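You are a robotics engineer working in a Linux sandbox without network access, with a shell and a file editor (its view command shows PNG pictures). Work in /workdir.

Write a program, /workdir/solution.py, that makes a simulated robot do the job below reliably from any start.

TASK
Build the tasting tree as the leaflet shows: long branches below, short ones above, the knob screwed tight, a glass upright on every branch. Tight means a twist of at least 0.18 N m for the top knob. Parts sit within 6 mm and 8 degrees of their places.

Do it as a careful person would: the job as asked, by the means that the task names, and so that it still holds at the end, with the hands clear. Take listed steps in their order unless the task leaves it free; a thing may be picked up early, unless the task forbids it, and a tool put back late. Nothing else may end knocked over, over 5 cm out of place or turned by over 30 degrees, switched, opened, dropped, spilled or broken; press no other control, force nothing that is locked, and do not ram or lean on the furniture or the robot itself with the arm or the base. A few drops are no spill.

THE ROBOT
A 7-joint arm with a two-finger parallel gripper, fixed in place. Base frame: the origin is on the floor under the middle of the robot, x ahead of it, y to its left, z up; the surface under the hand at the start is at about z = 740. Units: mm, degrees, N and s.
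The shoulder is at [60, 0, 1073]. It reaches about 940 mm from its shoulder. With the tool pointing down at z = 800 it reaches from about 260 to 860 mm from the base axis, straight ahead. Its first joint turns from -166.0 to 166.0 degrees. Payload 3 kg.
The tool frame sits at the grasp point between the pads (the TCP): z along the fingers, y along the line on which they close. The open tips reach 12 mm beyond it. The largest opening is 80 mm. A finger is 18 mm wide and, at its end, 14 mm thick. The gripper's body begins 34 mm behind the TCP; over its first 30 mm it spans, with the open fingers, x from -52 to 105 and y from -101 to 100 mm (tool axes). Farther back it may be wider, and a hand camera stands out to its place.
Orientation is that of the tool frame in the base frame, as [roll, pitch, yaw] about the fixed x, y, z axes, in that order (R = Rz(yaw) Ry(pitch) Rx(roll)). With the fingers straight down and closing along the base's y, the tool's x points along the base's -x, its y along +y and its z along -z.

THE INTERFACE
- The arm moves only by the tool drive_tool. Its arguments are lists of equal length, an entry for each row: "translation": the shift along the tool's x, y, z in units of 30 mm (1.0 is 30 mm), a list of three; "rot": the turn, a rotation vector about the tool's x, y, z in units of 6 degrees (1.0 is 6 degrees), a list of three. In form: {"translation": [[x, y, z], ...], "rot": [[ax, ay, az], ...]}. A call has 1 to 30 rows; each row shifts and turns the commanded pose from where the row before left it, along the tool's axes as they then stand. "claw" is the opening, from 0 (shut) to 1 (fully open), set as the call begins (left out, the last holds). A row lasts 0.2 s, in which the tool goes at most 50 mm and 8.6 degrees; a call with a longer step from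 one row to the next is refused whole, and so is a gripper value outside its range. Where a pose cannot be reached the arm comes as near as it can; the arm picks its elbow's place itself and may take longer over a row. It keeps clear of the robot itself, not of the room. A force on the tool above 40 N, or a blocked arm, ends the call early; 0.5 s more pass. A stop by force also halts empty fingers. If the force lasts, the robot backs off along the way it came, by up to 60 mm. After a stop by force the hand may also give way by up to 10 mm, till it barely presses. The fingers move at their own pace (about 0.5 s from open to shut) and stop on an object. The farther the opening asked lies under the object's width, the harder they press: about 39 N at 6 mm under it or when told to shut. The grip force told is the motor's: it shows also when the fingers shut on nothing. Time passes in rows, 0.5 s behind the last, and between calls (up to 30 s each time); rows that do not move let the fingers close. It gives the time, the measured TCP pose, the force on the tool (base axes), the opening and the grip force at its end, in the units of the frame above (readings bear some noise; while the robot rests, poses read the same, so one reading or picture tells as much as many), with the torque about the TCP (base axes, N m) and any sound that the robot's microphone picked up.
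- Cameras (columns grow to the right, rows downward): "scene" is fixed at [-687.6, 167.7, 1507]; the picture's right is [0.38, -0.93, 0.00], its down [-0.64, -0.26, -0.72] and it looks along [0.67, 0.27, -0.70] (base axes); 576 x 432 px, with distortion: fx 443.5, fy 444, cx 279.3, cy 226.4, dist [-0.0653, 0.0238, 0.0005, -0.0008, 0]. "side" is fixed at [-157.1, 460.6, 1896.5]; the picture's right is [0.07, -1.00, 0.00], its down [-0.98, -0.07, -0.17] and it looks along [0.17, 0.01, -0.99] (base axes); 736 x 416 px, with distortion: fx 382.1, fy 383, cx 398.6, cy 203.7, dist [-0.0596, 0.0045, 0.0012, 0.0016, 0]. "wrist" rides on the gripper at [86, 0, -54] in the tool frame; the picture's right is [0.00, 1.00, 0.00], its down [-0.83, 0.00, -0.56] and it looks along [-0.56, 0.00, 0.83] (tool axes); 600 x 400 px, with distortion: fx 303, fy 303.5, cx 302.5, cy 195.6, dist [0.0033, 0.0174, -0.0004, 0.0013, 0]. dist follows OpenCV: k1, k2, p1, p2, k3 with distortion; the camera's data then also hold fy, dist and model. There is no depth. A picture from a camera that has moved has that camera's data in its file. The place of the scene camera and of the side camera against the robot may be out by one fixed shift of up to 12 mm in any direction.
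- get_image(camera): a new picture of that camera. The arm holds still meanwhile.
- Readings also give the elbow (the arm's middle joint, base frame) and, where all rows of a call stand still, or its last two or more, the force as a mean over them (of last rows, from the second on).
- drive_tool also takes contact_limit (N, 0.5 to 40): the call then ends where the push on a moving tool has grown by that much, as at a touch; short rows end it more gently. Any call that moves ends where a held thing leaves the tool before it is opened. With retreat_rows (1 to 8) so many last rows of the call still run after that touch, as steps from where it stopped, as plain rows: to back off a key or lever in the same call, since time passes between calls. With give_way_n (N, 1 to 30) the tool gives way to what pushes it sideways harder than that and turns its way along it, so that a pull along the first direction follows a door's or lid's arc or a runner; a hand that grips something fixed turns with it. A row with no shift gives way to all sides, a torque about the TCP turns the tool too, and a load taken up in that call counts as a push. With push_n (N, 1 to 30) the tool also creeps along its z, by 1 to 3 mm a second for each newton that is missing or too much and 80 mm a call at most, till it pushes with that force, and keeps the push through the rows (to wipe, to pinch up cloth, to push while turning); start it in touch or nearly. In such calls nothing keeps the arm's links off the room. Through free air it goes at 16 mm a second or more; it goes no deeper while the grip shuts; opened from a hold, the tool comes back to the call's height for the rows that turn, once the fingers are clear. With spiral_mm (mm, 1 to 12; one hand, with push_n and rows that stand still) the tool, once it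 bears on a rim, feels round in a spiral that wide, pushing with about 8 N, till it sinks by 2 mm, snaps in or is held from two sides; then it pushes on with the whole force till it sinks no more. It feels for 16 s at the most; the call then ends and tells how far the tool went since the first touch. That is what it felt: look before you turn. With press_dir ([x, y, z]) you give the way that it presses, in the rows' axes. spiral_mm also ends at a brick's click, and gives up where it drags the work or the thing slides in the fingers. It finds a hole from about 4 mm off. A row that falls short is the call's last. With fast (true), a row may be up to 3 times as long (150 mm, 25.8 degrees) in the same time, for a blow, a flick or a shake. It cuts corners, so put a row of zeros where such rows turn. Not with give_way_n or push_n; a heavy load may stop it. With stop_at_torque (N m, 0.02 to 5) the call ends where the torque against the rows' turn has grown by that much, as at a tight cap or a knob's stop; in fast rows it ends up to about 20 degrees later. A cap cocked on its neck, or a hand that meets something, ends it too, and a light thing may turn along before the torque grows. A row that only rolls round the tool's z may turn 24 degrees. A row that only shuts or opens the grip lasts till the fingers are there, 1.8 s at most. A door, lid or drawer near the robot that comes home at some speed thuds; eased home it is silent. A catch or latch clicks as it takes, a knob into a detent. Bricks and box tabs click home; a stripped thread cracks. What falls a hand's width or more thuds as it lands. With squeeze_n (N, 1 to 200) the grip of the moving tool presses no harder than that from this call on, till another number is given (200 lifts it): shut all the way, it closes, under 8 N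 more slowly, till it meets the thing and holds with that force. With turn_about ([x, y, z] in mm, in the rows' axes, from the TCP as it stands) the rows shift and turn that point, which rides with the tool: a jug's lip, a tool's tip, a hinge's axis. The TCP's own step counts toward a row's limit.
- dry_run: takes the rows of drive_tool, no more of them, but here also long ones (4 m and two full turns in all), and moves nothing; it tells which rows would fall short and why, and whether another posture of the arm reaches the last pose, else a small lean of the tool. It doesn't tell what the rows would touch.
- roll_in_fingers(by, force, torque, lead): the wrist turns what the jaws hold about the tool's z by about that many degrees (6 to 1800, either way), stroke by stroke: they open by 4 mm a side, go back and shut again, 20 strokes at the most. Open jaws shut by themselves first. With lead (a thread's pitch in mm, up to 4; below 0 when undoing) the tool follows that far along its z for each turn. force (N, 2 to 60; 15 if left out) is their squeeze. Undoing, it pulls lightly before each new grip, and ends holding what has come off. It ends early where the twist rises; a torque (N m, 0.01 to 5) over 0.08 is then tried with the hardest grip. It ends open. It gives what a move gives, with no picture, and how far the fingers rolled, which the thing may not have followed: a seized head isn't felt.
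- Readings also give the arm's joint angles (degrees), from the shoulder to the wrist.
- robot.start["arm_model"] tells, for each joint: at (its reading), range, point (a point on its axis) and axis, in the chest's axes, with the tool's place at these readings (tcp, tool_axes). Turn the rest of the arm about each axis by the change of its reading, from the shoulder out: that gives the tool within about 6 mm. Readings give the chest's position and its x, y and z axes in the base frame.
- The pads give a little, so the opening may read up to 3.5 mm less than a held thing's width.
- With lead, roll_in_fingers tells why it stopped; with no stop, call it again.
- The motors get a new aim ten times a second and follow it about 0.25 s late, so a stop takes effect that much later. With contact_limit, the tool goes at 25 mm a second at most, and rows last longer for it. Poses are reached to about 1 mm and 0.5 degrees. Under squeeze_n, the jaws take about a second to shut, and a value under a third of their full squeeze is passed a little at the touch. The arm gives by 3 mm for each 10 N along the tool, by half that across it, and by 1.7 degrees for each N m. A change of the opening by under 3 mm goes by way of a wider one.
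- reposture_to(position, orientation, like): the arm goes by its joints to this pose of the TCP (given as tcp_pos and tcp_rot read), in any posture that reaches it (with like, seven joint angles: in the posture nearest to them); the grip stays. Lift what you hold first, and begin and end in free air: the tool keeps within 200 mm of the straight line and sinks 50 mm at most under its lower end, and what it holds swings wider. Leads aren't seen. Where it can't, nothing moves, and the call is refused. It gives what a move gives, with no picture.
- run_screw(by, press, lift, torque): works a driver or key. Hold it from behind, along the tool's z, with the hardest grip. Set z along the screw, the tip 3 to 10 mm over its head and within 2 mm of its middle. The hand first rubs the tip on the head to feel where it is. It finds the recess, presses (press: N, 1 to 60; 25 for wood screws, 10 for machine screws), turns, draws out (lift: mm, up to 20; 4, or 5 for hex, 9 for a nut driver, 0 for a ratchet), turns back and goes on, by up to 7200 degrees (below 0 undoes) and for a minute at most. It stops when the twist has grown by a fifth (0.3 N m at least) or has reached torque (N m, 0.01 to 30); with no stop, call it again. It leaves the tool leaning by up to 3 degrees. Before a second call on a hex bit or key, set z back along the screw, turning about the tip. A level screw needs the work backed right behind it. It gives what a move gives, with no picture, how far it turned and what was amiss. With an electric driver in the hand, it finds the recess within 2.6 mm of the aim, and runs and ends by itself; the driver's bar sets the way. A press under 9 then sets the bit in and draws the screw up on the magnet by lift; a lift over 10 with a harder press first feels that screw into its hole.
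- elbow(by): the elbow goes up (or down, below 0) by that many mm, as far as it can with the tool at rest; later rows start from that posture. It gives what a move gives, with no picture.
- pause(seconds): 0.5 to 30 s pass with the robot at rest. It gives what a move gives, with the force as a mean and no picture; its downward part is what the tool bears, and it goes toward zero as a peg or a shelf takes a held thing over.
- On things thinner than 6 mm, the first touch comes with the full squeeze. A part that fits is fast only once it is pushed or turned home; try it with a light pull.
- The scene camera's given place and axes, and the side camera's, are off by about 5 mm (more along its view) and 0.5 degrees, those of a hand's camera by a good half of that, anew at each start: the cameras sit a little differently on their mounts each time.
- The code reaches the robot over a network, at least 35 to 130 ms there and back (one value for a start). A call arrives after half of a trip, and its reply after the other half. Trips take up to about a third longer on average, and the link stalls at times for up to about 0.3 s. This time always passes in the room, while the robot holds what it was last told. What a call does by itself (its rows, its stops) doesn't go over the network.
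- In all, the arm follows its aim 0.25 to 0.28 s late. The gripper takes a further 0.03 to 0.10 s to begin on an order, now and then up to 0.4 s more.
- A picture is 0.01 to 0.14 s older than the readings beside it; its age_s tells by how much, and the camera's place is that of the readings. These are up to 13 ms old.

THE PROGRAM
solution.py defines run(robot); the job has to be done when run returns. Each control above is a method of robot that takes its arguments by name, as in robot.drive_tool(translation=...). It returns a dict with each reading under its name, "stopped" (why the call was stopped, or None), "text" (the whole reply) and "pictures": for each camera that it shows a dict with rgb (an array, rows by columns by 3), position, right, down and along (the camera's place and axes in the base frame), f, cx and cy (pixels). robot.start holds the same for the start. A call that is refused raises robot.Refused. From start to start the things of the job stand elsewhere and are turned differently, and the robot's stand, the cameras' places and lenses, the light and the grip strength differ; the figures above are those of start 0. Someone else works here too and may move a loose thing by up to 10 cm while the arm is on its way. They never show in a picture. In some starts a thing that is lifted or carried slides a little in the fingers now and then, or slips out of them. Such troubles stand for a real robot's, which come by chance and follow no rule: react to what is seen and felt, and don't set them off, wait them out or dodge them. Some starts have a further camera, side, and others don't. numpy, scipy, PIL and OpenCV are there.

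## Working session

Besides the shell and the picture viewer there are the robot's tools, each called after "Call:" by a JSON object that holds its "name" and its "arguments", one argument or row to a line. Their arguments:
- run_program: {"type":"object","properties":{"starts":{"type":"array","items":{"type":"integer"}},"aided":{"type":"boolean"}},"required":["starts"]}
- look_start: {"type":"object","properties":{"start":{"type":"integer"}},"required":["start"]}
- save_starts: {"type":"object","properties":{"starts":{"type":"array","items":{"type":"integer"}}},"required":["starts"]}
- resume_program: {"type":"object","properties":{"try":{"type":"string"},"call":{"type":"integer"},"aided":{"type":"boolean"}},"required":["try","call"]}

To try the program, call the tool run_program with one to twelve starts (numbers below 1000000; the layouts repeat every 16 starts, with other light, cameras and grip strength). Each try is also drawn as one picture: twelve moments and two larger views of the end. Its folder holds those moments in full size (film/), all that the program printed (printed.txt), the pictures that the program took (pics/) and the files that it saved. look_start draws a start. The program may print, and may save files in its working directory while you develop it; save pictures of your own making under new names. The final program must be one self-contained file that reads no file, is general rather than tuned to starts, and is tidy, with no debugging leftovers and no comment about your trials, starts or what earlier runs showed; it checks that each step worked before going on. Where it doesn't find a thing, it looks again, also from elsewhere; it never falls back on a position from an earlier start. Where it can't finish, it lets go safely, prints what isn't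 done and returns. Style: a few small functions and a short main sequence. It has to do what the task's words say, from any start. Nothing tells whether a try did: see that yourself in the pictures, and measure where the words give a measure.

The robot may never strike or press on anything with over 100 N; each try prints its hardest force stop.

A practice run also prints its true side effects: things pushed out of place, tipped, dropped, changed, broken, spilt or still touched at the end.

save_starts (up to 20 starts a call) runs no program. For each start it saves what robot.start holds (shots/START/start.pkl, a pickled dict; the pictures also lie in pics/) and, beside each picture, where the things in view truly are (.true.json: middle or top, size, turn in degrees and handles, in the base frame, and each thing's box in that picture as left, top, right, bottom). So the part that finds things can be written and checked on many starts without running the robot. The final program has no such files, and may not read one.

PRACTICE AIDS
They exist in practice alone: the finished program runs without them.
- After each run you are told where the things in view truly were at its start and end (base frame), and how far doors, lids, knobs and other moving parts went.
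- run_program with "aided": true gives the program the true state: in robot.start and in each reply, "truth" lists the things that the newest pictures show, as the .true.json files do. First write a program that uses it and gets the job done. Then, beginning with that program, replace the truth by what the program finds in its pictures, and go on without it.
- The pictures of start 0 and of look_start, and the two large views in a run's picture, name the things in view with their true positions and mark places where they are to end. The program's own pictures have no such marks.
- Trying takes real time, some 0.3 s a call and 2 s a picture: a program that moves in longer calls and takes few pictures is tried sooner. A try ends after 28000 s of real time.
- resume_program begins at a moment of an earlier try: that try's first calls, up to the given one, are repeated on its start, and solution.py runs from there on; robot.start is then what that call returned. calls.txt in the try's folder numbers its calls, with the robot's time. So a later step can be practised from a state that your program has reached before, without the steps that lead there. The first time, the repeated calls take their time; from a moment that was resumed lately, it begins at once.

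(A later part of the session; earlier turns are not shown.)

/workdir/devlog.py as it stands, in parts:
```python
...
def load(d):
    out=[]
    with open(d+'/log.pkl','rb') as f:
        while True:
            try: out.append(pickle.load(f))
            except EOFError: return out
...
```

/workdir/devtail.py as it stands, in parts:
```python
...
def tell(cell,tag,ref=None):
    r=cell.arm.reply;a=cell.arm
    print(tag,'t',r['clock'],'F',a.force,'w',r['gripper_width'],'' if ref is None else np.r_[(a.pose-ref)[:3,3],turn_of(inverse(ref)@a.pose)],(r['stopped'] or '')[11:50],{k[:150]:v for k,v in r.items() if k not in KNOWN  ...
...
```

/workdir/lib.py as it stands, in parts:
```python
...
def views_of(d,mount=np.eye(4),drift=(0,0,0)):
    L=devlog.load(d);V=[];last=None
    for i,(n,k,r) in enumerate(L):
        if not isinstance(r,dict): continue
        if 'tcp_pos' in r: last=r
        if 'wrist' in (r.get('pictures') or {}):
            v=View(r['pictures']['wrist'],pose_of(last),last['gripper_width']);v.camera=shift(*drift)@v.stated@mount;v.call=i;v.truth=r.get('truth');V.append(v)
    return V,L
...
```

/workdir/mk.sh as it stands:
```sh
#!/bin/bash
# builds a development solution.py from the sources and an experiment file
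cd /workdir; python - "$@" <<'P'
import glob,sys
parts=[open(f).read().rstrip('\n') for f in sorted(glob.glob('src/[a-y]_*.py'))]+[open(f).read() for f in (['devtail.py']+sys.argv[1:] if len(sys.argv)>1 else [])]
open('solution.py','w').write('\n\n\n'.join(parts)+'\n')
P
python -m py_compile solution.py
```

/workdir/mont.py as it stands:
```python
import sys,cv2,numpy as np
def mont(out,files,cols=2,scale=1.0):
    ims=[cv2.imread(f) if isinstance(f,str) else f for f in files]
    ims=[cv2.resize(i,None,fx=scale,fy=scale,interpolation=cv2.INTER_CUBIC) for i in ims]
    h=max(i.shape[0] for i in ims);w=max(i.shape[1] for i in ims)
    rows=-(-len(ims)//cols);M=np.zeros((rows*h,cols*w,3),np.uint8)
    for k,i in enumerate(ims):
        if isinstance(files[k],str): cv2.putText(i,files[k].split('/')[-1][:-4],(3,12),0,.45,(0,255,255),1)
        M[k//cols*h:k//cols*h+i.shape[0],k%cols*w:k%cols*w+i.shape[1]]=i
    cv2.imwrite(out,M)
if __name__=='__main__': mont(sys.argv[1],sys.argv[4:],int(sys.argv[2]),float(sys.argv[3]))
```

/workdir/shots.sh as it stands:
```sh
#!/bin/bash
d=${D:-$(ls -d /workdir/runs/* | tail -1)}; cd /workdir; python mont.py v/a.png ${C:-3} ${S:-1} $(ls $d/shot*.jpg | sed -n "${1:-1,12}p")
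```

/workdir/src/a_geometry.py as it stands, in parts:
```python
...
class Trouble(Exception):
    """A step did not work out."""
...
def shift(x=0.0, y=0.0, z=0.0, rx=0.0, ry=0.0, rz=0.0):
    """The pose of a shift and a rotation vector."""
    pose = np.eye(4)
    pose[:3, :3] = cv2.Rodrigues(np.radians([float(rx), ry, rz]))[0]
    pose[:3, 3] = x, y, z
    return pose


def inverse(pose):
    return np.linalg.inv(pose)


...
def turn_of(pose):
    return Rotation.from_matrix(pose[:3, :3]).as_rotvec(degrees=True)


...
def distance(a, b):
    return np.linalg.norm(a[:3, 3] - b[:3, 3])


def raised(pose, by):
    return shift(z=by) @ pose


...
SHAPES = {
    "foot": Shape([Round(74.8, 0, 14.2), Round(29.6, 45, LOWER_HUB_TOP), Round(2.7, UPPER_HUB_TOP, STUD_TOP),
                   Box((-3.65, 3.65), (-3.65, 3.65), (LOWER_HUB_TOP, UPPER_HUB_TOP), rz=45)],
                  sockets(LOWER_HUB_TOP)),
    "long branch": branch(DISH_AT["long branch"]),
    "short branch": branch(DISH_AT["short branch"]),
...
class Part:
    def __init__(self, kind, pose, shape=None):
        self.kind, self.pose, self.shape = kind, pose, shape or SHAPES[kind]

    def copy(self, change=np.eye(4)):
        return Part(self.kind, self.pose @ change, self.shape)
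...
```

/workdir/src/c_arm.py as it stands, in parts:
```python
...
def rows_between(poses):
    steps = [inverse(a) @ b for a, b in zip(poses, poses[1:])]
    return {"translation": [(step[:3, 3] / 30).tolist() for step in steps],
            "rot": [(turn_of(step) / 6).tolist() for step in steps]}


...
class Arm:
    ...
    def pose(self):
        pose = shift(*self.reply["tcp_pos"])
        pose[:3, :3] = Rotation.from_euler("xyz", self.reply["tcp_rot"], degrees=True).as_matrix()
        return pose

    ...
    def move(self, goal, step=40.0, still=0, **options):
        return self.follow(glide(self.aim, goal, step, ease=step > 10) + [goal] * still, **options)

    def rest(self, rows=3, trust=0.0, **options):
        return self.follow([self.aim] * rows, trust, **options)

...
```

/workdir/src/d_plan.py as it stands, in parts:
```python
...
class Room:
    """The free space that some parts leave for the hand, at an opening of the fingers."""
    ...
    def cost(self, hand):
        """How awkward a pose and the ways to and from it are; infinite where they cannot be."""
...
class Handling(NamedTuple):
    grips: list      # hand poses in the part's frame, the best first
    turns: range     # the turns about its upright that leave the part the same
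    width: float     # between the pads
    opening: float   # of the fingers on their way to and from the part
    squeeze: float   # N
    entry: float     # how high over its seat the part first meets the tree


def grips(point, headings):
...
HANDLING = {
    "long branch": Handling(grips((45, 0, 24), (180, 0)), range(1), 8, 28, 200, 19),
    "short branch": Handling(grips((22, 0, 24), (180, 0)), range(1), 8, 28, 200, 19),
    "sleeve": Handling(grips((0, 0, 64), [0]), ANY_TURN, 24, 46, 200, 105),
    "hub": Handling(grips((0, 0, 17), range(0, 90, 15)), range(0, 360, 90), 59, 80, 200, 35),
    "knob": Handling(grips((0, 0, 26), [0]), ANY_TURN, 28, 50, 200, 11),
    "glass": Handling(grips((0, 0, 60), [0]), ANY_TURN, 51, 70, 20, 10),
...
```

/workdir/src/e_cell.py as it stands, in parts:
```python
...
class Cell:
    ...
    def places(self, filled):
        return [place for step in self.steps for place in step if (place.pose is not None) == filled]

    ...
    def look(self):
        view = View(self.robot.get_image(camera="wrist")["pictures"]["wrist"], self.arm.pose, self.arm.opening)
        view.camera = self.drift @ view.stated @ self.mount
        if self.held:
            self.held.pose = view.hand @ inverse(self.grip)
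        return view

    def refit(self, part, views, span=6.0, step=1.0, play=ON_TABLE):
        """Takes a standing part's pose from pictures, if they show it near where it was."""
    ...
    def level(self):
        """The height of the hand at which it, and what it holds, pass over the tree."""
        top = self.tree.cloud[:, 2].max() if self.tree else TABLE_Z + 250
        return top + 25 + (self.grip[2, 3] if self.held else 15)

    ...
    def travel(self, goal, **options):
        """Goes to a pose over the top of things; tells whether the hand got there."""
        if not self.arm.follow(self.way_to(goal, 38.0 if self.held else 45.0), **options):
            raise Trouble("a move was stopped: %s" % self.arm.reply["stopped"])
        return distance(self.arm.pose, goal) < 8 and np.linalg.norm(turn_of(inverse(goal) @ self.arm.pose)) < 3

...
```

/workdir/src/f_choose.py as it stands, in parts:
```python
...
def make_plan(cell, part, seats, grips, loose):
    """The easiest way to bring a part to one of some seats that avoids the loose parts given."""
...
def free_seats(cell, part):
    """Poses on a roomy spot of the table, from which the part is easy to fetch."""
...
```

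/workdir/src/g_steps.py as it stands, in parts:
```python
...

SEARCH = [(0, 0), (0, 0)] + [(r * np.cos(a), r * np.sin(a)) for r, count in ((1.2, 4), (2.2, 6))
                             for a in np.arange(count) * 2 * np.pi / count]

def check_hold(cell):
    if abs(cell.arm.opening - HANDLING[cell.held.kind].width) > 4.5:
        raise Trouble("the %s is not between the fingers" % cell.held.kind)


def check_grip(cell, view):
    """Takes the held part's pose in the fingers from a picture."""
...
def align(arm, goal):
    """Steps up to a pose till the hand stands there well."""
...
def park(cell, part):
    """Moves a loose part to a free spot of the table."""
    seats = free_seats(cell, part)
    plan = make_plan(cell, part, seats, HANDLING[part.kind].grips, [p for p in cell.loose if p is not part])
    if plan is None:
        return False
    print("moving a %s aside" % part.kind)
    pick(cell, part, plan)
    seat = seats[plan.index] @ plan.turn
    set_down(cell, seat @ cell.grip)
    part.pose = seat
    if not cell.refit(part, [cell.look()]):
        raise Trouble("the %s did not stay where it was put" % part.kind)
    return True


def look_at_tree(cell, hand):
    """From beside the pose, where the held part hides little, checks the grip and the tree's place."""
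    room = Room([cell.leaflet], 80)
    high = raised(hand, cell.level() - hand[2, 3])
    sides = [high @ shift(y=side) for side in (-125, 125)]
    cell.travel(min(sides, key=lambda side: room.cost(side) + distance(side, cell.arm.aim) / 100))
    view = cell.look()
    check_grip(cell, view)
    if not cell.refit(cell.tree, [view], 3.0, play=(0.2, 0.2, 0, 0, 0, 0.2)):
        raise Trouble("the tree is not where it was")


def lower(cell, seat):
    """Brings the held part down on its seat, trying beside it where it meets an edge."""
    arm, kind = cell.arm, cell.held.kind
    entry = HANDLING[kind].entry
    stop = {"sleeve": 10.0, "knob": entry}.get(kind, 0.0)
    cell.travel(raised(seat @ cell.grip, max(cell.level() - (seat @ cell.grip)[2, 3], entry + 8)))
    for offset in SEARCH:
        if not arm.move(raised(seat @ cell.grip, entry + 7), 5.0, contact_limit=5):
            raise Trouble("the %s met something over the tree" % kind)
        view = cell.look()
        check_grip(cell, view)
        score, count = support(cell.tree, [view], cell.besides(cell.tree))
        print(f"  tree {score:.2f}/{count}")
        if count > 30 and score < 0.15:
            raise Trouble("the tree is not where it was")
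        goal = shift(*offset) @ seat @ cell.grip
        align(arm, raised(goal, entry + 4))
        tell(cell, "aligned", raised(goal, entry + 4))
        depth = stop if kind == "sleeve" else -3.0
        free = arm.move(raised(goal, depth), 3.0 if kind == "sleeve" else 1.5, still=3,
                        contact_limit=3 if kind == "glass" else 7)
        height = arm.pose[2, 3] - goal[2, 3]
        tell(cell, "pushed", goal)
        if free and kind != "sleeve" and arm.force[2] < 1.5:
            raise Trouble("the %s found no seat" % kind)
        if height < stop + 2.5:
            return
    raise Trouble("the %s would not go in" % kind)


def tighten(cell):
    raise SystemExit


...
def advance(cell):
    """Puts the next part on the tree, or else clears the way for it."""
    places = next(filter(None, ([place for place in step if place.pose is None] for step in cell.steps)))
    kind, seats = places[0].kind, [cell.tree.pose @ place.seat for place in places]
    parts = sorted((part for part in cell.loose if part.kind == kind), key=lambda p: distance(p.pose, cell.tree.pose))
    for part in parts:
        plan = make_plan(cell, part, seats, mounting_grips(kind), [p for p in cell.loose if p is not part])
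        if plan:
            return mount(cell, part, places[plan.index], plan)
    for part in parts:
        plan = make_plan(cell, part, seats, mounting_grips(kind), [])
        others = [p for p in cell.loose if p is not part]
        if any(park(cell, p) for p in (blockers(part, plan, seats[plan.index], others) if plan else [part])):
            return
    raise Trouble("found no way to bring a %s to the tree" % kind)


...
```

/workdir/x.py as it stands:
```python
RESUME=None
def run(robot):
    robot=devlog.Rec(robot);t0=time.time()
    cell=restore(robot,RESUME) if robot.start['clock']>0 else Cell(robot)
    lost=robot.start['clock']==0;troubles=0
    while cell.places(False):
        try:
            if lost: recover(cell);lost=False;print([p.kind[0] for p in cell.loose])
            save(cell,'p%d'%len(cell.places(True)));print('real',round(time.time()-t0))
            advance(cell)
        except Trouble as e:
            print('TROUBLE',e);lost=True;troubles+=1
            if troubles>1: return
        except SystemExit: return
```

Call:
{"name": "resume_program", "arguments": {
  "try": "014_start1",
  "call": 143
}}

```text
start 1: the program crashed; ended at 408 s after 46 calls; force stops 0; side effects: tr long is still touched; picture: runs/016_start1/film.png
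truly, at the start (base frame, mm): tree foot middle [101.0, 546.0, 827.0], turned -104.0 degrees; trunk sleeve middle [103.0, 354.0, 775.0], turned 120.0 degrees; upper hub middle [201.0, 362.0, 752.0], turned 15.0 degrees; long branch middle [-193.0, 391.0, 755.0], turned -96.0 degrees; tasting glass middle [364.0, 541.0, 774.0], turned 174.0 degrees; long branch middle [-361.0, 495.0, 755.0], turned 53.0 degrees; tasting glass middle [632.0, 608.0, 774.0], turned 86.0 degrees; long branch middle [-203.0, 516.0, 755.0], turned 168.0 degrees; tasting glass middle [292.0, 383.0, 774.0], turned 171.0 degrees; long branch middle [-209.0, 698.0, 755.0], turned -84.0 degrees; tasting glass middle [556.0, 368.0, 774.0], turned 99.0 degrees; short branch middle [-2.0, 380.0, 755.0], turned -169.0 degrees; tasting glass middle [440.0, 338.0, 774.0], turned -43.0 degrees; short branch middle [-54.0, 466.0, 755.0], turned 176.0 degrees; tasting glass middle [494.0, 511.0, 774.0], turned 86.0 degrees; short branch middle [-68.0, 554.0, 755.0], turned -171.0 degrees
truly, at the end (base frame, mm): tree foot middle [95.0, 548.0, 827.0], turned -103.0 degrees; trunk sleeve middle [103.0, 354.0, 775.0], turned 120.0 degrees; upper hub middle [201.0, 362.0, 752.0], turned 15.0 degrees; long branch middle [79.0, 476.0, 805.0], turned -103.0 degrees; tasting glass middle [364.0, 541.0, 774.0], turned 174.0 degrees; long branch middle [26.0, 565.0, 827.0], turned 166.0 degrees; tasting glass middle [632.0, 608.0, 774.0], turned 86.0 degrees; long branch middle [167.0, 531.0, 805.0], turned -13.0 degrees; tasting glass middle [292.0, 383.0, 774.0], turned 171.0 degrees; long branch middle [110.0, 605.0, 788.0], turned 73.0 degrees; tasting glass middle [556.0, 368.0, 774.0], turned 99.0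 degrees; short branch middle [-2.0, 380.0, 755.0], turned -169.0 degrees; tasting glass middle [440.0, 338.0, 774.0], turned -43.0 degrees; short branch middle [-54.0, 466.0, 755.0], turned 176.0 degrees; tasting glass middle [494.0, 511.0, 774.0], turned 86.0 degrees; short branch middle [-68.0, 554.0, 755.0], turned -171.0 degrees
anch #2 [ 0.28 -0.02  0.31 -0.03  0.01  0.13] 0.69/181
C[-2.9  -0.43] t 338.8 F [0.3 0.4 0.5] w 7.7 [-2.9  -0.33 20.48  0.03  0.14  0.11] row 4: the force on the tool changed by 
     t 345.0 F [ 0.36 -0.54  1.76] w 7.7 [-0.5  -0.83  1.28  0.06 -1.27 -0.96] row 5: it sank and bears again, or is h {'the tool went since the first touch': [2.3, -1.1, -19.1]}
  inhand long branch #3 [-0.27  0.25  0.36 -0.15  0.35 -0.21] 0.69/180
C[0.1 2.7] t 350.2 F [ 0.3 -0.1  0.9] w 7.7 [ 0.3   2.6  20.17  0.14 -0.11 -0.15] row 4: the force on the tool changed by 
     t 356.6 F [ 0.21 -0.53  1.81] w 7.7 [ 0.   -0.    1.47  0.   -0.6   0.25] row 5: it sank and bears again, or is h {'the tool went since the first touch': [-0.4, -2.7, -18.6]}
  inhand long branch #4 [-0.23  0.01  1.27  0.05  1.33 -0.01] 0.67/179
C[ 1.93 -1.33] t 361.6 F [0.8 0.5 0.5] w 7.7 [ 1.93 -1.33 21.72  0.03  0.16  0.14] row 3: the force on the tool changed by 
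     t 368.1 F [-0.53  0.01  1.93] w 7.7 [-0.27 -0.33  2.02 -0.14 -1.34  0.36] row 5: it sank and bears again, or is h {'the tool went since the first touch': [-2.1, 0.9, -19.2]}
  inhand long branch #5 [-0.12 -0.36  0.23  0.07  0.17  0.36] 0.69/177
D[ 1.9  -0.53] t 374.4 F [0.1 0.5 1.5] w 7.7 [ 2.3  -0.23 21.42 -0.02 -0.21 -0.02] row 5: the force on the tool changed by 
     t 380.9 F [-6.4 -1.1  5.2] w 7.7 [ 0.3  -0.13 19.12  0.02 -0.61  0.28]  
  inhand long branch #6 [-0.51  0.05  0.63 -0.13  1.03 -0.  ] 0.67/175
D[ 0.29 -1.45] t 384.8 F [0.4 0.8 0.5] w 7.7 [ 0.59 -0.95 19.96 -0.16 -0.34 -0.1 ] row 3: the force on the tool changed by 
     t 391.5 F [-7.2 -1.   3.6] w 7.7 [ 0.39  0.25  9.56  0.17 -0.74  0.1 ]  
  inhand long branch #7 [ 0.75 -0.09 -2.89  0.15 -3.33 -0.01] 0.55/180
D[-1.13  0.06] t 398.2 F [ 4.2 -5.3 -4.8] w 7.7 [-1.03  0.66 23.52  0.05 -0.6   0.19] row 2: the force on the tool changed by 
     t 404.8 F [-6.8 -2.8  4.4] w 7.7 [-2.83 -1.34 20.92 -2.71 -1.69 -1.32]  
  inhand long branch #8 [ 0.92 -0.39 -0.72  0.24 -1.58  0.37] 0.43/181
Traceback (most recent call last):
  File "solution.py", line 1224, in run
    align(arm,raised(g,22));a=(arm.pose-goal)[:2,3]
    ~~~~~^^^^^^^^^^^^^^^^^^
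  File "solution.py", line 1027, in align
    raise Trouble("the hand met something")
<run_path>.Trouble: the hand met something
```

```bash
cd /workdir; head -14 runs/016_start1/printed.txt
```

```text
resumed, off by [ 0.77 -0.14 -0.74  0.06 -0.06  0.09]
  inhand long branch #0 [-0.55  0.2   0.6  -0.12  0.62 -0.03] 0.68/180
C[ 1.61 -0.14] t 317.2 F [-0.9 -1.  -0.2] w 7.7 [ 1.21  0.56 19.98 -0.09  0.05  0.25] row 5: the force on the tool changed by 
     t 322.5 F [-0.67 -0.02  1.65] w 7.7 [ 0.11 -0.14  1.98 -0.17 -0.46 -0.24] row 5: it sank and bears again, or is h {'the tool went since the first touch': [-1.2, -0.9, -17.7]}
  inhand long branch #1 [-0.14 -0.   -0.15 -0.12  0.19 -0.26] 0.68/178
C[ 0.01 -1.71] t 328.1 F [-1.1  1.3  0. ] w 7.7 [ 0.91 -1.11 19.17  0.04 -0.15 -0.07] row 6: the force on the tool changed by 
     t 333.6 F [-0.78  0.76  1.57] w 7.7 [ 0.11 -0.31  1.57  0.03 -0.74  0.53] row 5: it sank and bears again, or is h {'the tool went since the first touch': [-0.4, 0.9, -17.3]}
  inhand long branch #2 [ 0.28 -0.02  0.31 -0.03  0.01  0.13] 0.69/181
C[-2.9  -0.43] t 338.8 F [0.3 0.4 0.5] w 7.7 [-2.9  -0.33 20.48  0.03  0.14  0.11] row 4: the force on the tool changed by 
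     t 345.0 F [ 0.36 -0.54  1.76] w 7.7 [-0.5  -0.83  1.28  0.06 -1.27 -0.96] row 5: it sank and bears again, or is h {'the tool went since the first touch': [2.3, -1.1, -19.1]}
  inhand long branch #3 [-0.27  0.25  0.36 -0.15  0.35 -0.21] 0.69/180
C[0.1 2.7] t 350.2 F [ 0.3 -0.1  0.9] w 7.7 [ 0.3   2.6  20.17  0.14 -0.11 -0.15] row 4: the force on the tool changed by 
     t 356.6 F [ 0.21 -0.53  1.81] w 7.7 [ 0.   -0.    1.47  0.   -0.6   0.25] row 5: it sank and bears again, or is h {'the tool went since the first touch': [-0.4, -2.7, -18.6]}
  inhand long branch #4 [-0.23  0.01  1.27  0.05  1.33 -0.01] 0.67/179
```

```bash
cd /workdir; python - <<'E'
s=open('src/d_plan.py').read()
s=s.replace("""    entry: float     # how high over its seat the part first meets the tree
""","""    entry: float     # how high over its seat the part first meets the tree
    stop: float = 0  # how high over its seat the hand's way down ends
""")
s=s.replace("ANY_TURN, 24, 46, 200, 105)","ANY_TURN, 23, 46, 200, 105, 11)").replace("ANY_TURN, 28, 50, 200, 11)","ANY_TURN, 27, 50, 200, 11)")
open('src/d_plan.py','w').write(s)
s=open('src/g_steps.py').read()
a=s.index("SEARCH =");b=s.index("def check_hold")
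s=s[:a]+s[b:]
a=s.index("def look_at_tree");b=s.index("def tighten")
s=s[:a]+'''def look_at_tree(cell, hand):
    """From beside the pose, where the held part hides little, checks the grip and the tree's place."""
    room = Room([cell.leaflet], 80)
    high = raised(hand, cell.level() - hand[2, 3])
    sides = [high @ shift(y=side) for side in (-125, 125)]
    cell.travel(min(sides, key=lambda side: room.cost(side) + distance(side, cell.arm.aim) / 100))
    view, known = cell.look(), cell.tree.pose
    check_grip(cell, view)
    if not cell.refit(cell.tree, [view], 8.0):
        raise Trouble("the tree is not where it was")
    if distance(cell.tree.pose, known) < 2 and abs(turn_of(inverse(known) @ cell.tree.pose)[2]) < 1.5:
        cell.tree.pose = known


def lower(cell, seat):
    """Brings the held part down on its seat, feeling for the hole where it meets a rim."""
    arm, kind = cell.arm, cell.held.kind
    way = HANDLING[kind]
    cell.travel(raised(seat @ cell.grip, max(cell.level() - (seat @ cell.grip)[2, 3], way.entry + 8)))
    for _ in range(4):
        if not arm.move(raised(seat @ cell.grip, way.entry + 8), 5.0, contact_limit=5):
            raise Trouble("the %s met something over the tree" % kind)
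        check_grip(cell, cell.look())
        goal = seat @ cell.grip
        align(arm, raised(goal, way.entry + 4))
        for feel in (True, kind == "hub", False):
            end = raised(arm.aim, goal[2, 3] + (way.stop or -4) - arm.aim[2, 3])
            free = arm.move(end, 3.0 if way.stop else 1.5, still=2, give_way_n=1, contact_limit=4 if feel else 8)
            tell(cell, "pushed", goal)
            if arm.pose[2, 3] - goal[2, 3] < way.stop + 3:
                return
            if kind == "knob":
                return
            if kind == "glass":
                break
            if feel:
                arm.rest(5, 1.0, push_n=4, spiral_mm=4, press_dir=(-arm.aim[2, :3]).tolist())
                tell(cell, "spiral", goal)
    raise Trouble("the %s would not go in" % kind)


'''+s[b:]
s=s.replace("""    kind, seats = places[0].kind, [cell.tree.pose @ place.seat for place in places]
""","""    kind = places[0].kind
    seats = [raised(cell.tree.pose @ place.seat, HANDLING[kind].stop) for place in places]
""")
s=s.replace("""    seats = free_seats(cell, part)
    plan = make_plan(cell, part, seats, HANDLING[part.kind].grips, [p for p in cell.loose if p is not part])
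    if plan is None:
        return False
""","""    seats = free_seats(cell, part)
    plan = make_plan(cell, part, seats, HANDLING[part.kind].grips, [p for p in cell.loose if p is not part])
    if plan is None or part.parked > 1:
        return False
    part.parked += 1
""")
open('src/g_steps.py','w').write(s)
s=open('src/a_geometry.py').read()
s=s.replace("""shape or SHAPES[kind]
""","""shape or SHAPES[kind]
        self.parked = 0
""")
open('src/a_geometry.py','w').write(s)
E
sed -i "s#^RESUME=.*#RESUME=None#" x.py; ./mk.sh x.py
```

```text
(no output)
```

Call:
{"name": "run_program", "arguments": {
  "starts": [1]
}}

```text
start 1: the program ran to its end; ended at 476 s after 186 calls; force stops 0; side effects: none; picture: runs/017_start1/film.png
truly, at the start (base frame, mm): tree foot middle [101.0, 546.0, 827.0], turned -104.0 degrees; trunk sleeve middle [103.0, 354.0, 775.0], turned 120.0 degrees; upper hub middle [201.0, 362.0, 752.0], turned 15.0 degrees; long branch middle [-193.0, 391.0, 755.0], turned -96.0 degrees; tasting glass middle [364.0, 541.0, 774.0], turned 174.0 degrees; long branch middle [-361.0, 495.0, 755.0], turned 53.0 degrees; tasting glass middle [632.0, 608.0, 774.0], turned 86.0 degrees; long branch middle [-203.0, 516.0, 755.0], turned 168.0 degrees; tasting glass middle [292.0, 383.0, 774.0], turned 171.0 degrees; long branch middle [-209.0, 698.0, 755.0], turned -84.0 degrees; tasting glass middle [556.0, 368.0, 774.0], turned 99.0 degrees; short branch middle [-2.0, 380.0, 755.0], turned -169.0 degrees; tasting glass middle [440.0, 338.0, 774.0], turned -43.0 degrees; short branch middle [-54.0, 466.0, 755.0], turned 176.0 degrees; tasting glass middle [494.0, 511.0, 774.0], turned 86.0 degrees; short branch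 middle [-68.0, 554.0, 755.0], turned -171.0 degrees
truly, at the end (base frame, mm): tree foot middle [101.0, 546.0, 827.0], turned -104.0 degrees; trunk sleeve middle [100.0, 547.0, 844.0], turned 122.0 degrees; upper hub middle [101.0, 546.0, 891.0], turned 121.0 degrees; long branch middle [84.0, 475.0, 805.0], turned -104.0 degrees; tasting glass middle [364.0, 541.0, 774.0], turned 174.0 degrees; long branch middle [29.0, 564.0, 805.0], turned 166.0 degrees; tasting glass middle [632.0, 608.0, 774.0], turned 86.0 degrees; long branch middle [172.0, 529.0, 805.0], turned -14.0 degrees; tasting glass middle [292.0, 383.0, 774.0], turned 171.0 degrees; long branch middle [118.0, 618.0, 805.0], turned 76.0 degrees; tasting glass middle [556.0, 368.0, 774.0], turned 99.0 degrees; short branch middle [-2.0, 380.0, 755.0], turned -169.0 degrees; tasting glass middle [440.0, 338.0, 774.0], turned -43.0 degrees; short branch middle [-54.0, 466.0, 755.0], turned 176.0 degrees; tasting glass middle [494.0, 511.0, 774.0], turned 86.0 degrees; short branch middle [-68.0, 554.0, 755.0], turned -171.0 degrees
18  0.19] 0.71/177
pushed t 270.5 F [ 0.7  0.3 -0.2] w 7.8 [ 0.74  0.94 16.85  0.01 -0.38  0.25] row 7: the force on the tool changed by 
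spiral t 275.3 F [-0.27 -0.7   1.34] w 7.8 [ 1.14  0.54 -0.15 -0.29 -0.78  0.24] row 5: it sank and bears again, or is h {'the tool went since the first touch': [0.4, -0.5, -16.9]}
pushed t 276.9 F [-1.25  0.92  2.86] w 7.8 [ 0.94  0.54 -0.65 -0.01 -1.48  0.15]  
  refit long branch #22 [-0.48  0.1   0.98 -0.    1.19  0.03] 0.72/226
CK p4 call 115 t 281.3
real 437
  refit sleeve #23 [ 0.31 -0.1   0.    0.    0.   -0.  ] 0.70/44
shut t 301.6 F [0.07 0.23 0.07] w 22.7 [ 0.27 -0.6   0.74  0.28  0.    0.16]  
  inhand sleeve #24 [-0.19 -0.75  1.27 -0.12 -0.21  0.  ] 0.62/71
  refit foot #25 [-0.14  0.43  0.    0.    0.   -0.21] 0.75/1063
  inhand sleeve #26 [-0.22  0.12  0.23 -0.08  0.19 -0.  ] 0.62/71
pushed t 320.6 F [-0.09  0.25 -0.88] w 22.7 [-0.04  0.93 10.6  -0.09  0.07 -0.09]  
  refit sleeve #27 [ 0.6  -0.73 -0.15 -0.02  0.15 -0.  ] 0.65/41
CK p5 call 134 t 325.0
real 504
  refit hub #28 [ 0.98 -0.15  0.    0.    0.   -0.09] 0.74/196
shut t 337.0 F [0.18 0.01 0.26] w 58.8 [ 1.64 -2.17  0.24 -0.3  -0.1  -0.27]  
  inhand hub #29 [ 0.14 -0.23  0.36  0.07 -0.27 -0.16] 0.81/159
  refit foot #30 [ 0.3   0.2   0.    0.    0.   -0.01] 0.75/981
  inhand hub #31 [-0.01 -0.03  0.27 -0.01  0.21 -0.06] 0.81/159
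pushed t 353.8 F [ 0.5  0.4 -3.4] w 58.8 [-0.24 -0.35 19.52 -0.12  0.32 -0.06] row 15: the force on the tool changed b 
spiral t 368.8 F [-0.41  0.1   1.64] w 58.8 [ 0.36 -0.05  0.32 -0.12  0.02  0.44] row 5: it sank and bears again, or is h {'the tool went since the first touch': [0.3, -0.1, 0.0]}
pushed t 369.8 F [ 0.7 -0.5  0.3] w 58.8 [ 0.36 -0.05  0.32 -0.12  0.02  0.44] row 3: the force on the tool changed by 
  refit hub #32 [ 0.11 -0.52 -0.11  0.03 -0.23 -0.49] 0.80/184
CK p6 call 153 t 374.2
real 591
  refit knob #33 [0.74 0.03 0.   0.   0.   0.  ] 0.71/71
shut t 386.3 F [0.05 0.07 0.17] w 26.9 [-0.48  1.15 -1.06 -0.1  -0.3  -0.  ]  
  inhand knob #34 [-2.23 -0.03  1.21  0.02  1.77 -0.01] 0.38/60
TROUBLE the knob has slid in the fingers
set down t 405.4 F [-0.6 -0.1  1.1] w 26.8 [ 0.32  1.45 -1.26 -0.2  -0.1   0.1 ] row 9: the force on the tool changed by 
  refit foot #35 [-0.31  0.51  0.    0.    0.   -0.28] 0.68/3891
  refit foot #36 [-0.12 -0.22  0.    0.    0.   -0.01] 0.70/7096
['k', 's', 'g', 'g', 'g', 's', 's', 'g', 'g', 'g', 'g', 'g', 's']
CK p6 call 183 t 449.3
real 722
TROUBLE the knob is out of reach
```

```bash
cd /workdir; head -52 runs/017_start1/printed.txt | cut -c1-200; C=3 S=0.8 ./shots.sh '24,25p;27,28p;29,31p;34,35p'; tail -5 runs/017_start1/calls.txt
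```

```text
  calibrate foot #0 [ 1.37  1.29  0.26  0.    0.   -3.17] 0.74/1565
moving a knob aside
  refit knob #1 [-2.17 -0.91  0.    0.    0.    0.  ] 0.68/71
shut t 58.9 F [-0.23 -0.1   0.19] w 26.5 [-0.26  0.2  -0.06  0.1   0.2   0.1 ]  
set down t 74.0 F [ 0.  -0.2  1.4] w 26.5 [-0.22 -0.62 -0.1  -0.    0.1  -0.  ] row 10: the force on the tool changed b 
  refit knob #2 [ 0.42 -0.11  0.    0.    0.    0.  ] 0.70/71
['s', 'h', 'l', 'l', 'g', 'g', 's', 's', 's', 'l', 'g', 'g', 'g', 'g', 'l', 'g', 'g', 's', 'k']
CK p0 call 31 t 78.4
real 94
  refit long branch #3 [-1.7  -0.65  0.    0.    0.    0.03] 0.76/226
shut t 97.3 F [-0.2  -0.17 -0.03] w 7.8 [ 0.06 -0.43 -0.76  0.03  0.4   0.18]  
  inhand long branch #4 [-0.73  0.31  0.07  0.18 -0.02  0.06] 0.72/179
  refit foot #5 [0.49 0.96 0.   0.   0.   0.02] 0.79/405
  inhand long branch #6 [-0.01  0.37  0.95  0.03  0.57  0.02] 0.72/174
pushed t 119.5 F [ 0.   0.9 -0.6] w 7.8 [-0.08  0.48 18.58  0.25 -0.05  0.25] row 5: the force on the tool changed by 
spiral t 124.2 F [-0.18 -0.21  1.21] w 7.8 [-0.68 -0.62  1.38  0.75 -0.55  0.84] row 5: it sank and bears again, or is h {'the tool went since the first touch': [-0.7, -1.0, -17.0]}
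pushed t 125.5 F [ 0.   0.4 -0.4] w 7.8 [-0.48 -0.52  0.98  0.72 -0.85  0.64] row 4: the force on the tool changed by 
  refit long branch #7 [-0.18  0.49  0.96  0.03  0.89 -0.12] 0.75/245
CK p1 call 53 t 129.9
real 173
  refit long branch #8 [-1.63  0.12  0.    0.    0.    0.48] 0.80/253
shut t 144.0 F [ 0.06 -0.07  0.08] w 7.7 [-0.46  0.68  2.44  0.11  0.1   0.03]  
  inhand long branch #9 [-0.25  0.2   0.66  0.13  0.64  0.26] 0.65/182
  refit foot #10 [ 0.55 -0.3   0.    0.    0.   -0.84] 0.75/548
  inhand long branch #11 [-0.68  0.   -0.97  0.03 -0.47 -0.04] 0.71/181
pushed t 161.3 F [ 0.2  1.1 -0.6] w 7.7 [-0.05  0.59 17.36 -0.15 -0.16 -0.03] row 7: the force on the tool changed by 
spiral t 165.9 F [ 0.15 -0.12  0.56] w 7.7 [ 0.75  0.99 -0.04 -0.25 -0.26 -0.03] row 5: it sank and bears again, or is h {'the tool went since the first touch': [0.5, 0.2, -16.4]}
pushed t 167.2 F [-1.5 -0.6 -1.2] w 7.7 [ 0.65  0.79 -0.54 -0.23 -0.66  0.06] row 4: the force on the tool changed by 
  refit long branch #12 [-0.56  0.57  0.81 -0.05  1.21 -0.39] 0.72/225
CK p2 call 72 t 171.6
real 242
  refit long branch #13 [-4.1   2.91  0.    0.    0.   -1.6 ] 0.78/226
shut t 184.1 F [-0.05  0.15  0.  ] w 8.0 [-0.05  0.34 -0.96 -0.09 -0.    0.03]  
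  inhand long branch #14 [ 0.08  0.53 -0.43 -0.14 -0.15  0.33] 0.72/181
  refit foot #15 [ 0.46 -0.09  0.    0.    0.    0.01] 0.71/755
  inhand long branch #16 [ 0.39 -0.13 -0.38  0.02 -0.03 -0.02] 0.71/179
pushed t 207.6 F [-0.2  0.   0.4] w 8.0 [-0.1   0.19 15.92 -0.25 -0.62 -0.18] row 8: the force on the tool changed by 
spiral t 226.8 F [0.15 0.11 2.61] w 8.0 [-2.4   0.49 -1.18 -0.75 -1.52 -2.73]  {'the tool went since the first touch': [-2.1, 0.7, -0.6]}
pushed t 228.2 F [ 1.7  -5.91  6.73] w 8.0 [-2.4   0.49 -1.18 -0.73 -1.52 -2.64]  
  refit long branch #17 [-0.42  0.25  0.91 -0.12  0.87 -0.13] 0.72/243
CK p3 call 94 t 233.0
real 361
  refit long branch #18 [ 1.37  0.23  0.    0.    0.   -0.21] 0.83/247
shut t 245.7 F [-0.15  0.1  -0.27] w 7.8 [ 1.06  0.02 -0.86 -0.16  0.3   0.2 ]  
  inhand long branch #19 [-1.03 -0.21 -0.69 -0.06 -0.2   0.12] 0.70/177
  refit foot #20 [ 0.08 -0.92  0.    0.    0.   -0.24] 0.73/758
  inhand long branch #21 [ 0.62 -0.23  0.02 -0.07  0.18  0.19] 0.71/177
pushed t 270.5 F [ 0.7  0.3 -0.2] w 7.8 [ 0.74  0.94 16.85  0.01 -0.38  0.25] row 7: the force on the tool changed by 
spiral t 275.3 F [-0.27 -0.7   1.34] w 7.8 [ 1.14  0.54 -0.15 -0.29 -0.78  0.24] row 5: it sank and bears again, or is h {'the tool went since the first touch': [0.4, -0.5, -16.9]}
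pushed t 276.9 F [-1.25  0.92  2.86] w 7.8 [ 0.94  0.54 -0.65 -0.01 -1.48  0.15]  
  refit long branch #22 [-0.48  0.1   0.98 -0.    1.19  0.03] 0.72/226
CK p4 call 115 t 281.3
182 449.3 s drive_tool
183 449.4 s get_image
184 474.4 s dry_run
185 474.5 s dry_run
186 476.5 s drive_toolsed: -e expression #1, char 28: extra characters after command
Traceback (most recent call last):
  File "/workdir/mont.py", line 11, in <module>
    if __name__=='__main__': mont(sys.argv[1],sys.argv[4:],int(sys.argv[2]),float(sys.argv[3]))
                             ~~~~^^^^^^^^^^^^^^^^^^^^^^^^^^^^^^^^^^^^^^^^^^^^^^^^^^^^^^^^^^^^^^
  File "/workdir/mont.py", line 5, in mont
    h=max(i.shape[0] for i in ims);w=max(i.shape[1] for i in ims)
ValueError: max() iterable argument is empty
```

View /workdir/v/a.png

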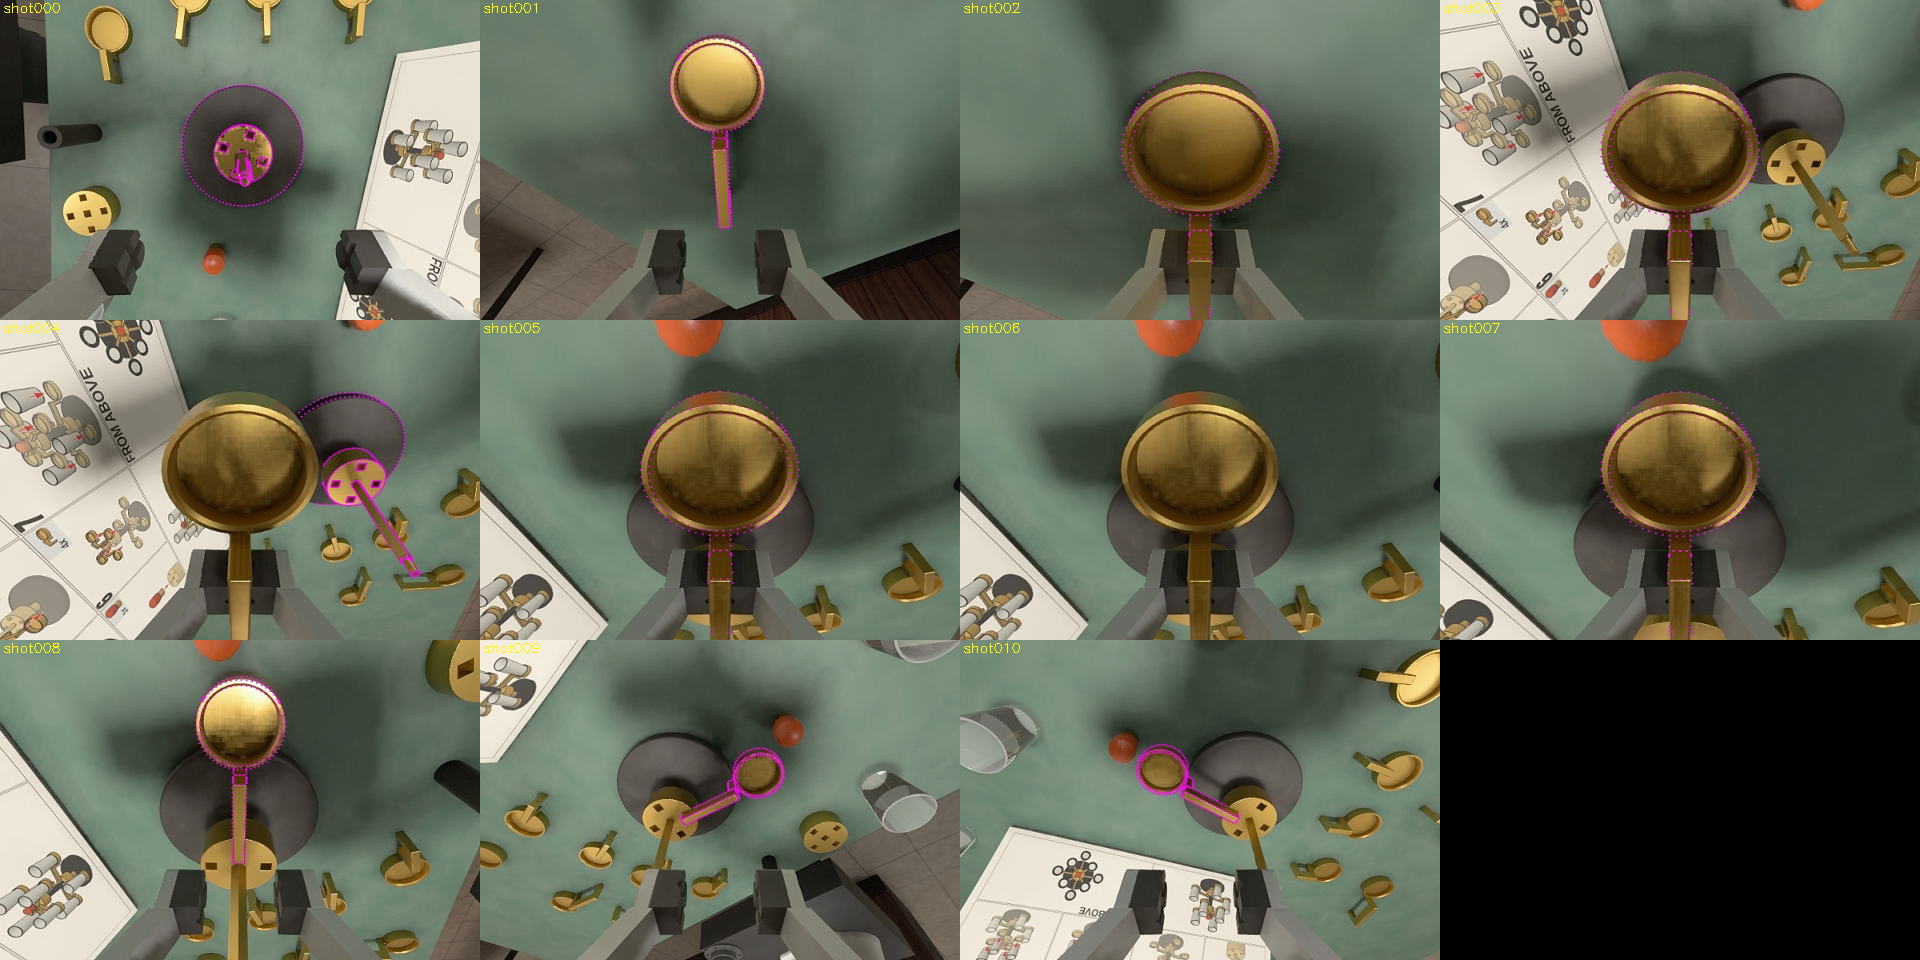

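```bash
cd /workdir; cat > shots.sh <<'E'
#!/bin/bash
d=${D:-$(ls -d /workdir/runs/* | tail -1)}; cd /workdir; rm -f v/a.png; python mont.py v/a.png ${C:-3} ${S:-0.75} $(for n in "$@"; do printf "$d/shot%03d.jpg " $n; done)
E
./shots.sh 23 24 26 27 29 31 32 33 34
```

```text
(no output)
```

View /workdir/v/a.png

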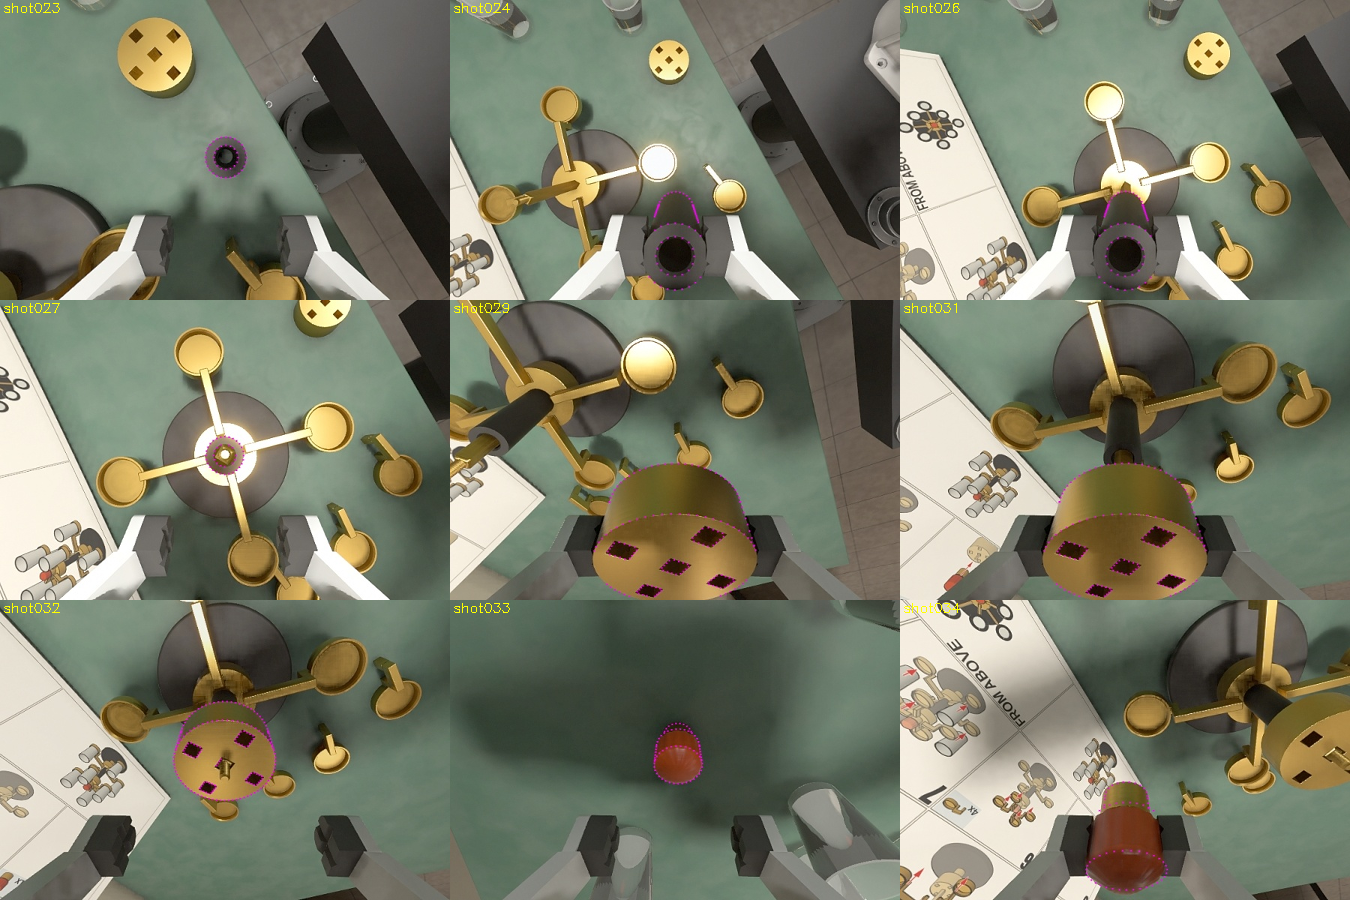

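```bash
cd /workdir; cat > t.py <<'E'
from lib import *
d='runs/017_start1'
L=devlog.load(d)
for i in (182,184,185,186):
    n,k,r=L[i];print(i,n,len(k['translation']),r['text'].replace('\n',' | ')[:700])
print(np.array(L[186][1]['translation'])*30,np.array(L[186][1]['rot'])*6)
ck=pickle.load(open(d+'/p6.ck','rb'));V,L=views_of(d,ck['st']['mount'],ck['st']['drift'][:3,3])
v=[v for v in V if v.call>153][1]
im=v.lens['rgb'][220:400,220:390,::-1]
cv2.imwrite('v/a.png',cv2.resize((255*(im/255.)**.7).astype(np.uint8),None,fx=5,fy=5,interpolation=cv2.INTER_CUBIC))
E
python t.py
```

```text
182 drive_tool 9 clock: 449.3 | tcp_pos: [551.2, 345.0, 1185.4] | tcp_rot: [-179.8, -25.2, -85.0] | wrist_force: [-0.4, 0.0, -0.3] | torque: [-0.04, 0.02, 0.02] | gripper_width: 79.8 | gripper_force: 0.1 | joint angles: [48.9, 17.4, -8.1, 78.5, -18.1, 98.9, -54.8] | elbow: [183.6, 123.3, 1352.1] | joints allow a turn about the tool's z of: [180.0, -150.0] | chest position: [0.3, 0.0, 1072.9] | chest axes: [[1.0, -0.0001, -0.0001], [0.0001, 1.0, -0.0001], [0.0001, 0.0001, 1.0]]
184 dry_run 4 every row is in reach
185 dry_run 7 every row is in reach
186 drive_tool 22 clock: 476.5 | tcp_pos: [617.1, 473.8, 1184.4] | tcp_rot: [-179.9, -1.0, -75.6] | wrist_force: [-0.4, -0.4, 0.1] | torque: [0.03, 0.02, -0.01] | gripper_width: 49.9 | gripper_force: 0.2 | joint angles: [42.2, 49.5, -5.1, 26.0, 3.0, 104.9, -64.8] | elbow: [283.8, 193.0, 1216.2] | out of reach, approached as far as the arm can: row 7 (row 7: the arm is stretched; short by 8.0 mm and 1.0 degrees) | joints allow a turn about the tool's z of: [180.0, -140.0] | chest position: [0.2, -0.1, 1072.9] | chest axes: [[1.0, 0.0, 0.0], [0.0, 1.0, 0.0], [0.0, 0.0, 1.0]]
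[[ -6.57  -5.39  -3.07]
 [-15.65 -12.5   -6.82]
 [-23.17 -17.81  -8.45]
 [-24.01 -17.91  -6.45]
 [-24.69 -18.03  -4.36]
 [-17.54 -12.79  -1.54]
 [ -7.54  -5.56  -0.2 ]
 [  0.    -0.     8.29]
 [ -0.     0.    19.34]
 [  0.     0.    27.63]
 [ -0.     0.    27.63]
 [ -0.     0.    27.63]
 [ -0.     0.    27.63]
 [ -0.     0.    27.63]
 [ -0.     0.    27.63]
 [ -0.     0.    27.63]
 [ -0.     0.    27.63]
 [ -0.     0.    27.63]
 [ -0.     0.    27.63]
 [ -0.     0.    27.63]
 [ -0.     0.    19.34]
 [ -0.     0.     8.29]] [[ 0.24 -1.51 -0.55]
 [ 0.5  -3.52 -1.3 ]
 [ 0.58 -5.03 -1.9 ]
 [ 0.41 -5.03 -1.95]
 [ 0.24 -5.02 -1.98]
 [ 0.06 -3.52 -1.39]
 [ 0.   -1.51 -0.6 ]
 [ 0.   -0.    0.  ]
 [-0.    0.   -0.  ]
 [-0.    0.   -0.  ]
 [-0.    0.   -0.  ]
 [-0.    0.   -0.  ]
 [-0.    0.   -0.  ]
 [-0.    0.   -0.  ]
 [-0.    0.   -0.  ]
 [-0.    0.   -0.  ]
 [-0.    0.   -0.  ]
 [-0.    0.   -0.  ]
 [-0.    0.   -0.  ]
 [-0.    0.   -0.  ]
 [-0.    0.   -0.  ]
 [-0.    0.   -0.  ]]
```

View /workdir/v/a.png

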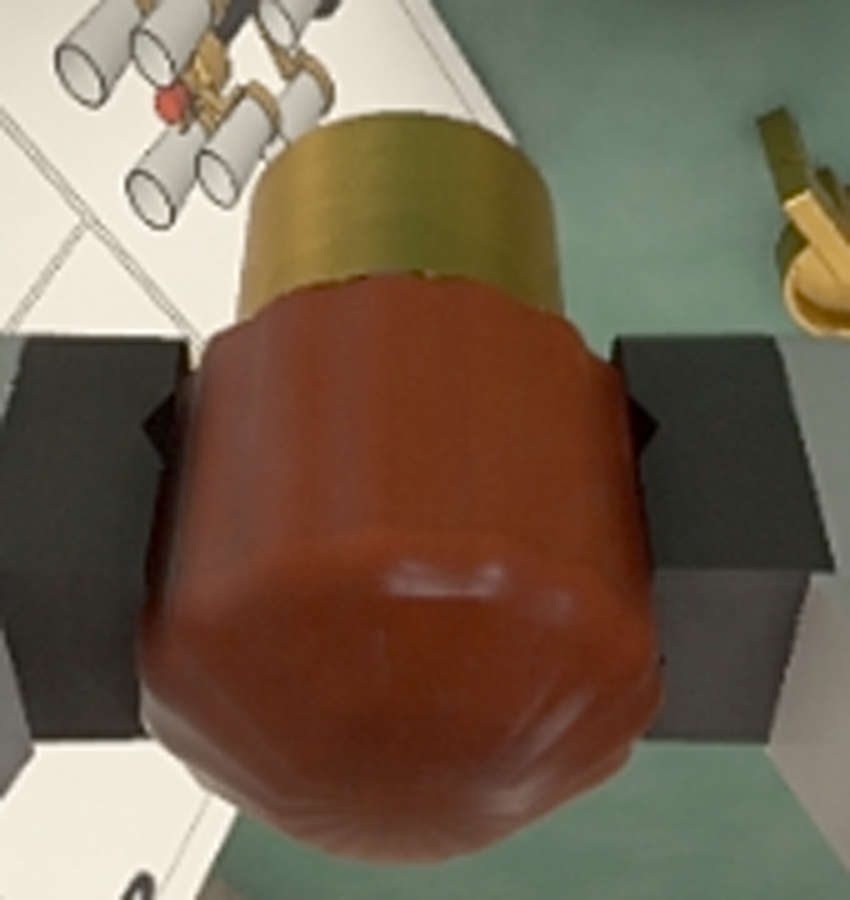

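```bash
cd /workdir; cat > t.py <<'E'
from lib import *
d='runs/017_start1'
ck=pickle.load(open(d+'/p6.ck','rb'));V,L=views_of(d,ck['st']['mount'],ck['st']['drift'][:3,3])
v0,v=[v for v in V if v.call>153][:2]
c=inverse(v.hand)@v.camera;l=v.lens
def ray(u,w): return c[:3,:3]@[(u/5+220-l['cx']-.4)/l['f'],(w/5+220-l['cy']-.4)/l['fy'],1]
for name,u,w,r in (('neck bottom',400,112,9.9),('head bottom',400,272,14),('shoulder',400,535,14),('far',410,860,0),('far',410,860,-4),('far',410,860,-8)):
    q=ray(u,w);t=(r-c[0,3])/q[0];print(name,r,c[:3,3]+t*q)
for u,w in ((245,250),(558,250),(190,400),(628,400),(140,650),(660,680)):
    q=ray(u,w);t=(2-c[0,3])/q[0];print(u,w,c[:3,3]+t*q)
im=v0.lens['rgb'][140:260,250:360,::-1]
cv2.imwrite('v/a.png',cv2.resize((255*(im/255.)**.7).astype(np.uint8),None,fx=4,fy=4,interpolation=cv2.INTER_CUBIC))
E
python t.py
```

```text
neck bottom 9.9 [ 9.9  -0.67 27.21]
head bottom 14 [14.   -0.62  9.22]
shoulder 14 [14.   -0.56 -7.53]
far 0 [  0.    -0.   -16.28]
far -4 [ -4.     0.02 -14.6 ]
far -8 [ -8.     0.05 -12.91]
245 250 [  2.   -11.47  21.69]
558 250 [ 2.   10.43 21.74]
190 400 [  2.   -13.85   9.32]
628 400 [ 2.   13.83  9.35]
140 650 [  2.   -14.68  -6.71]
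660 680 [ 2.   13.41 -8.36]
```

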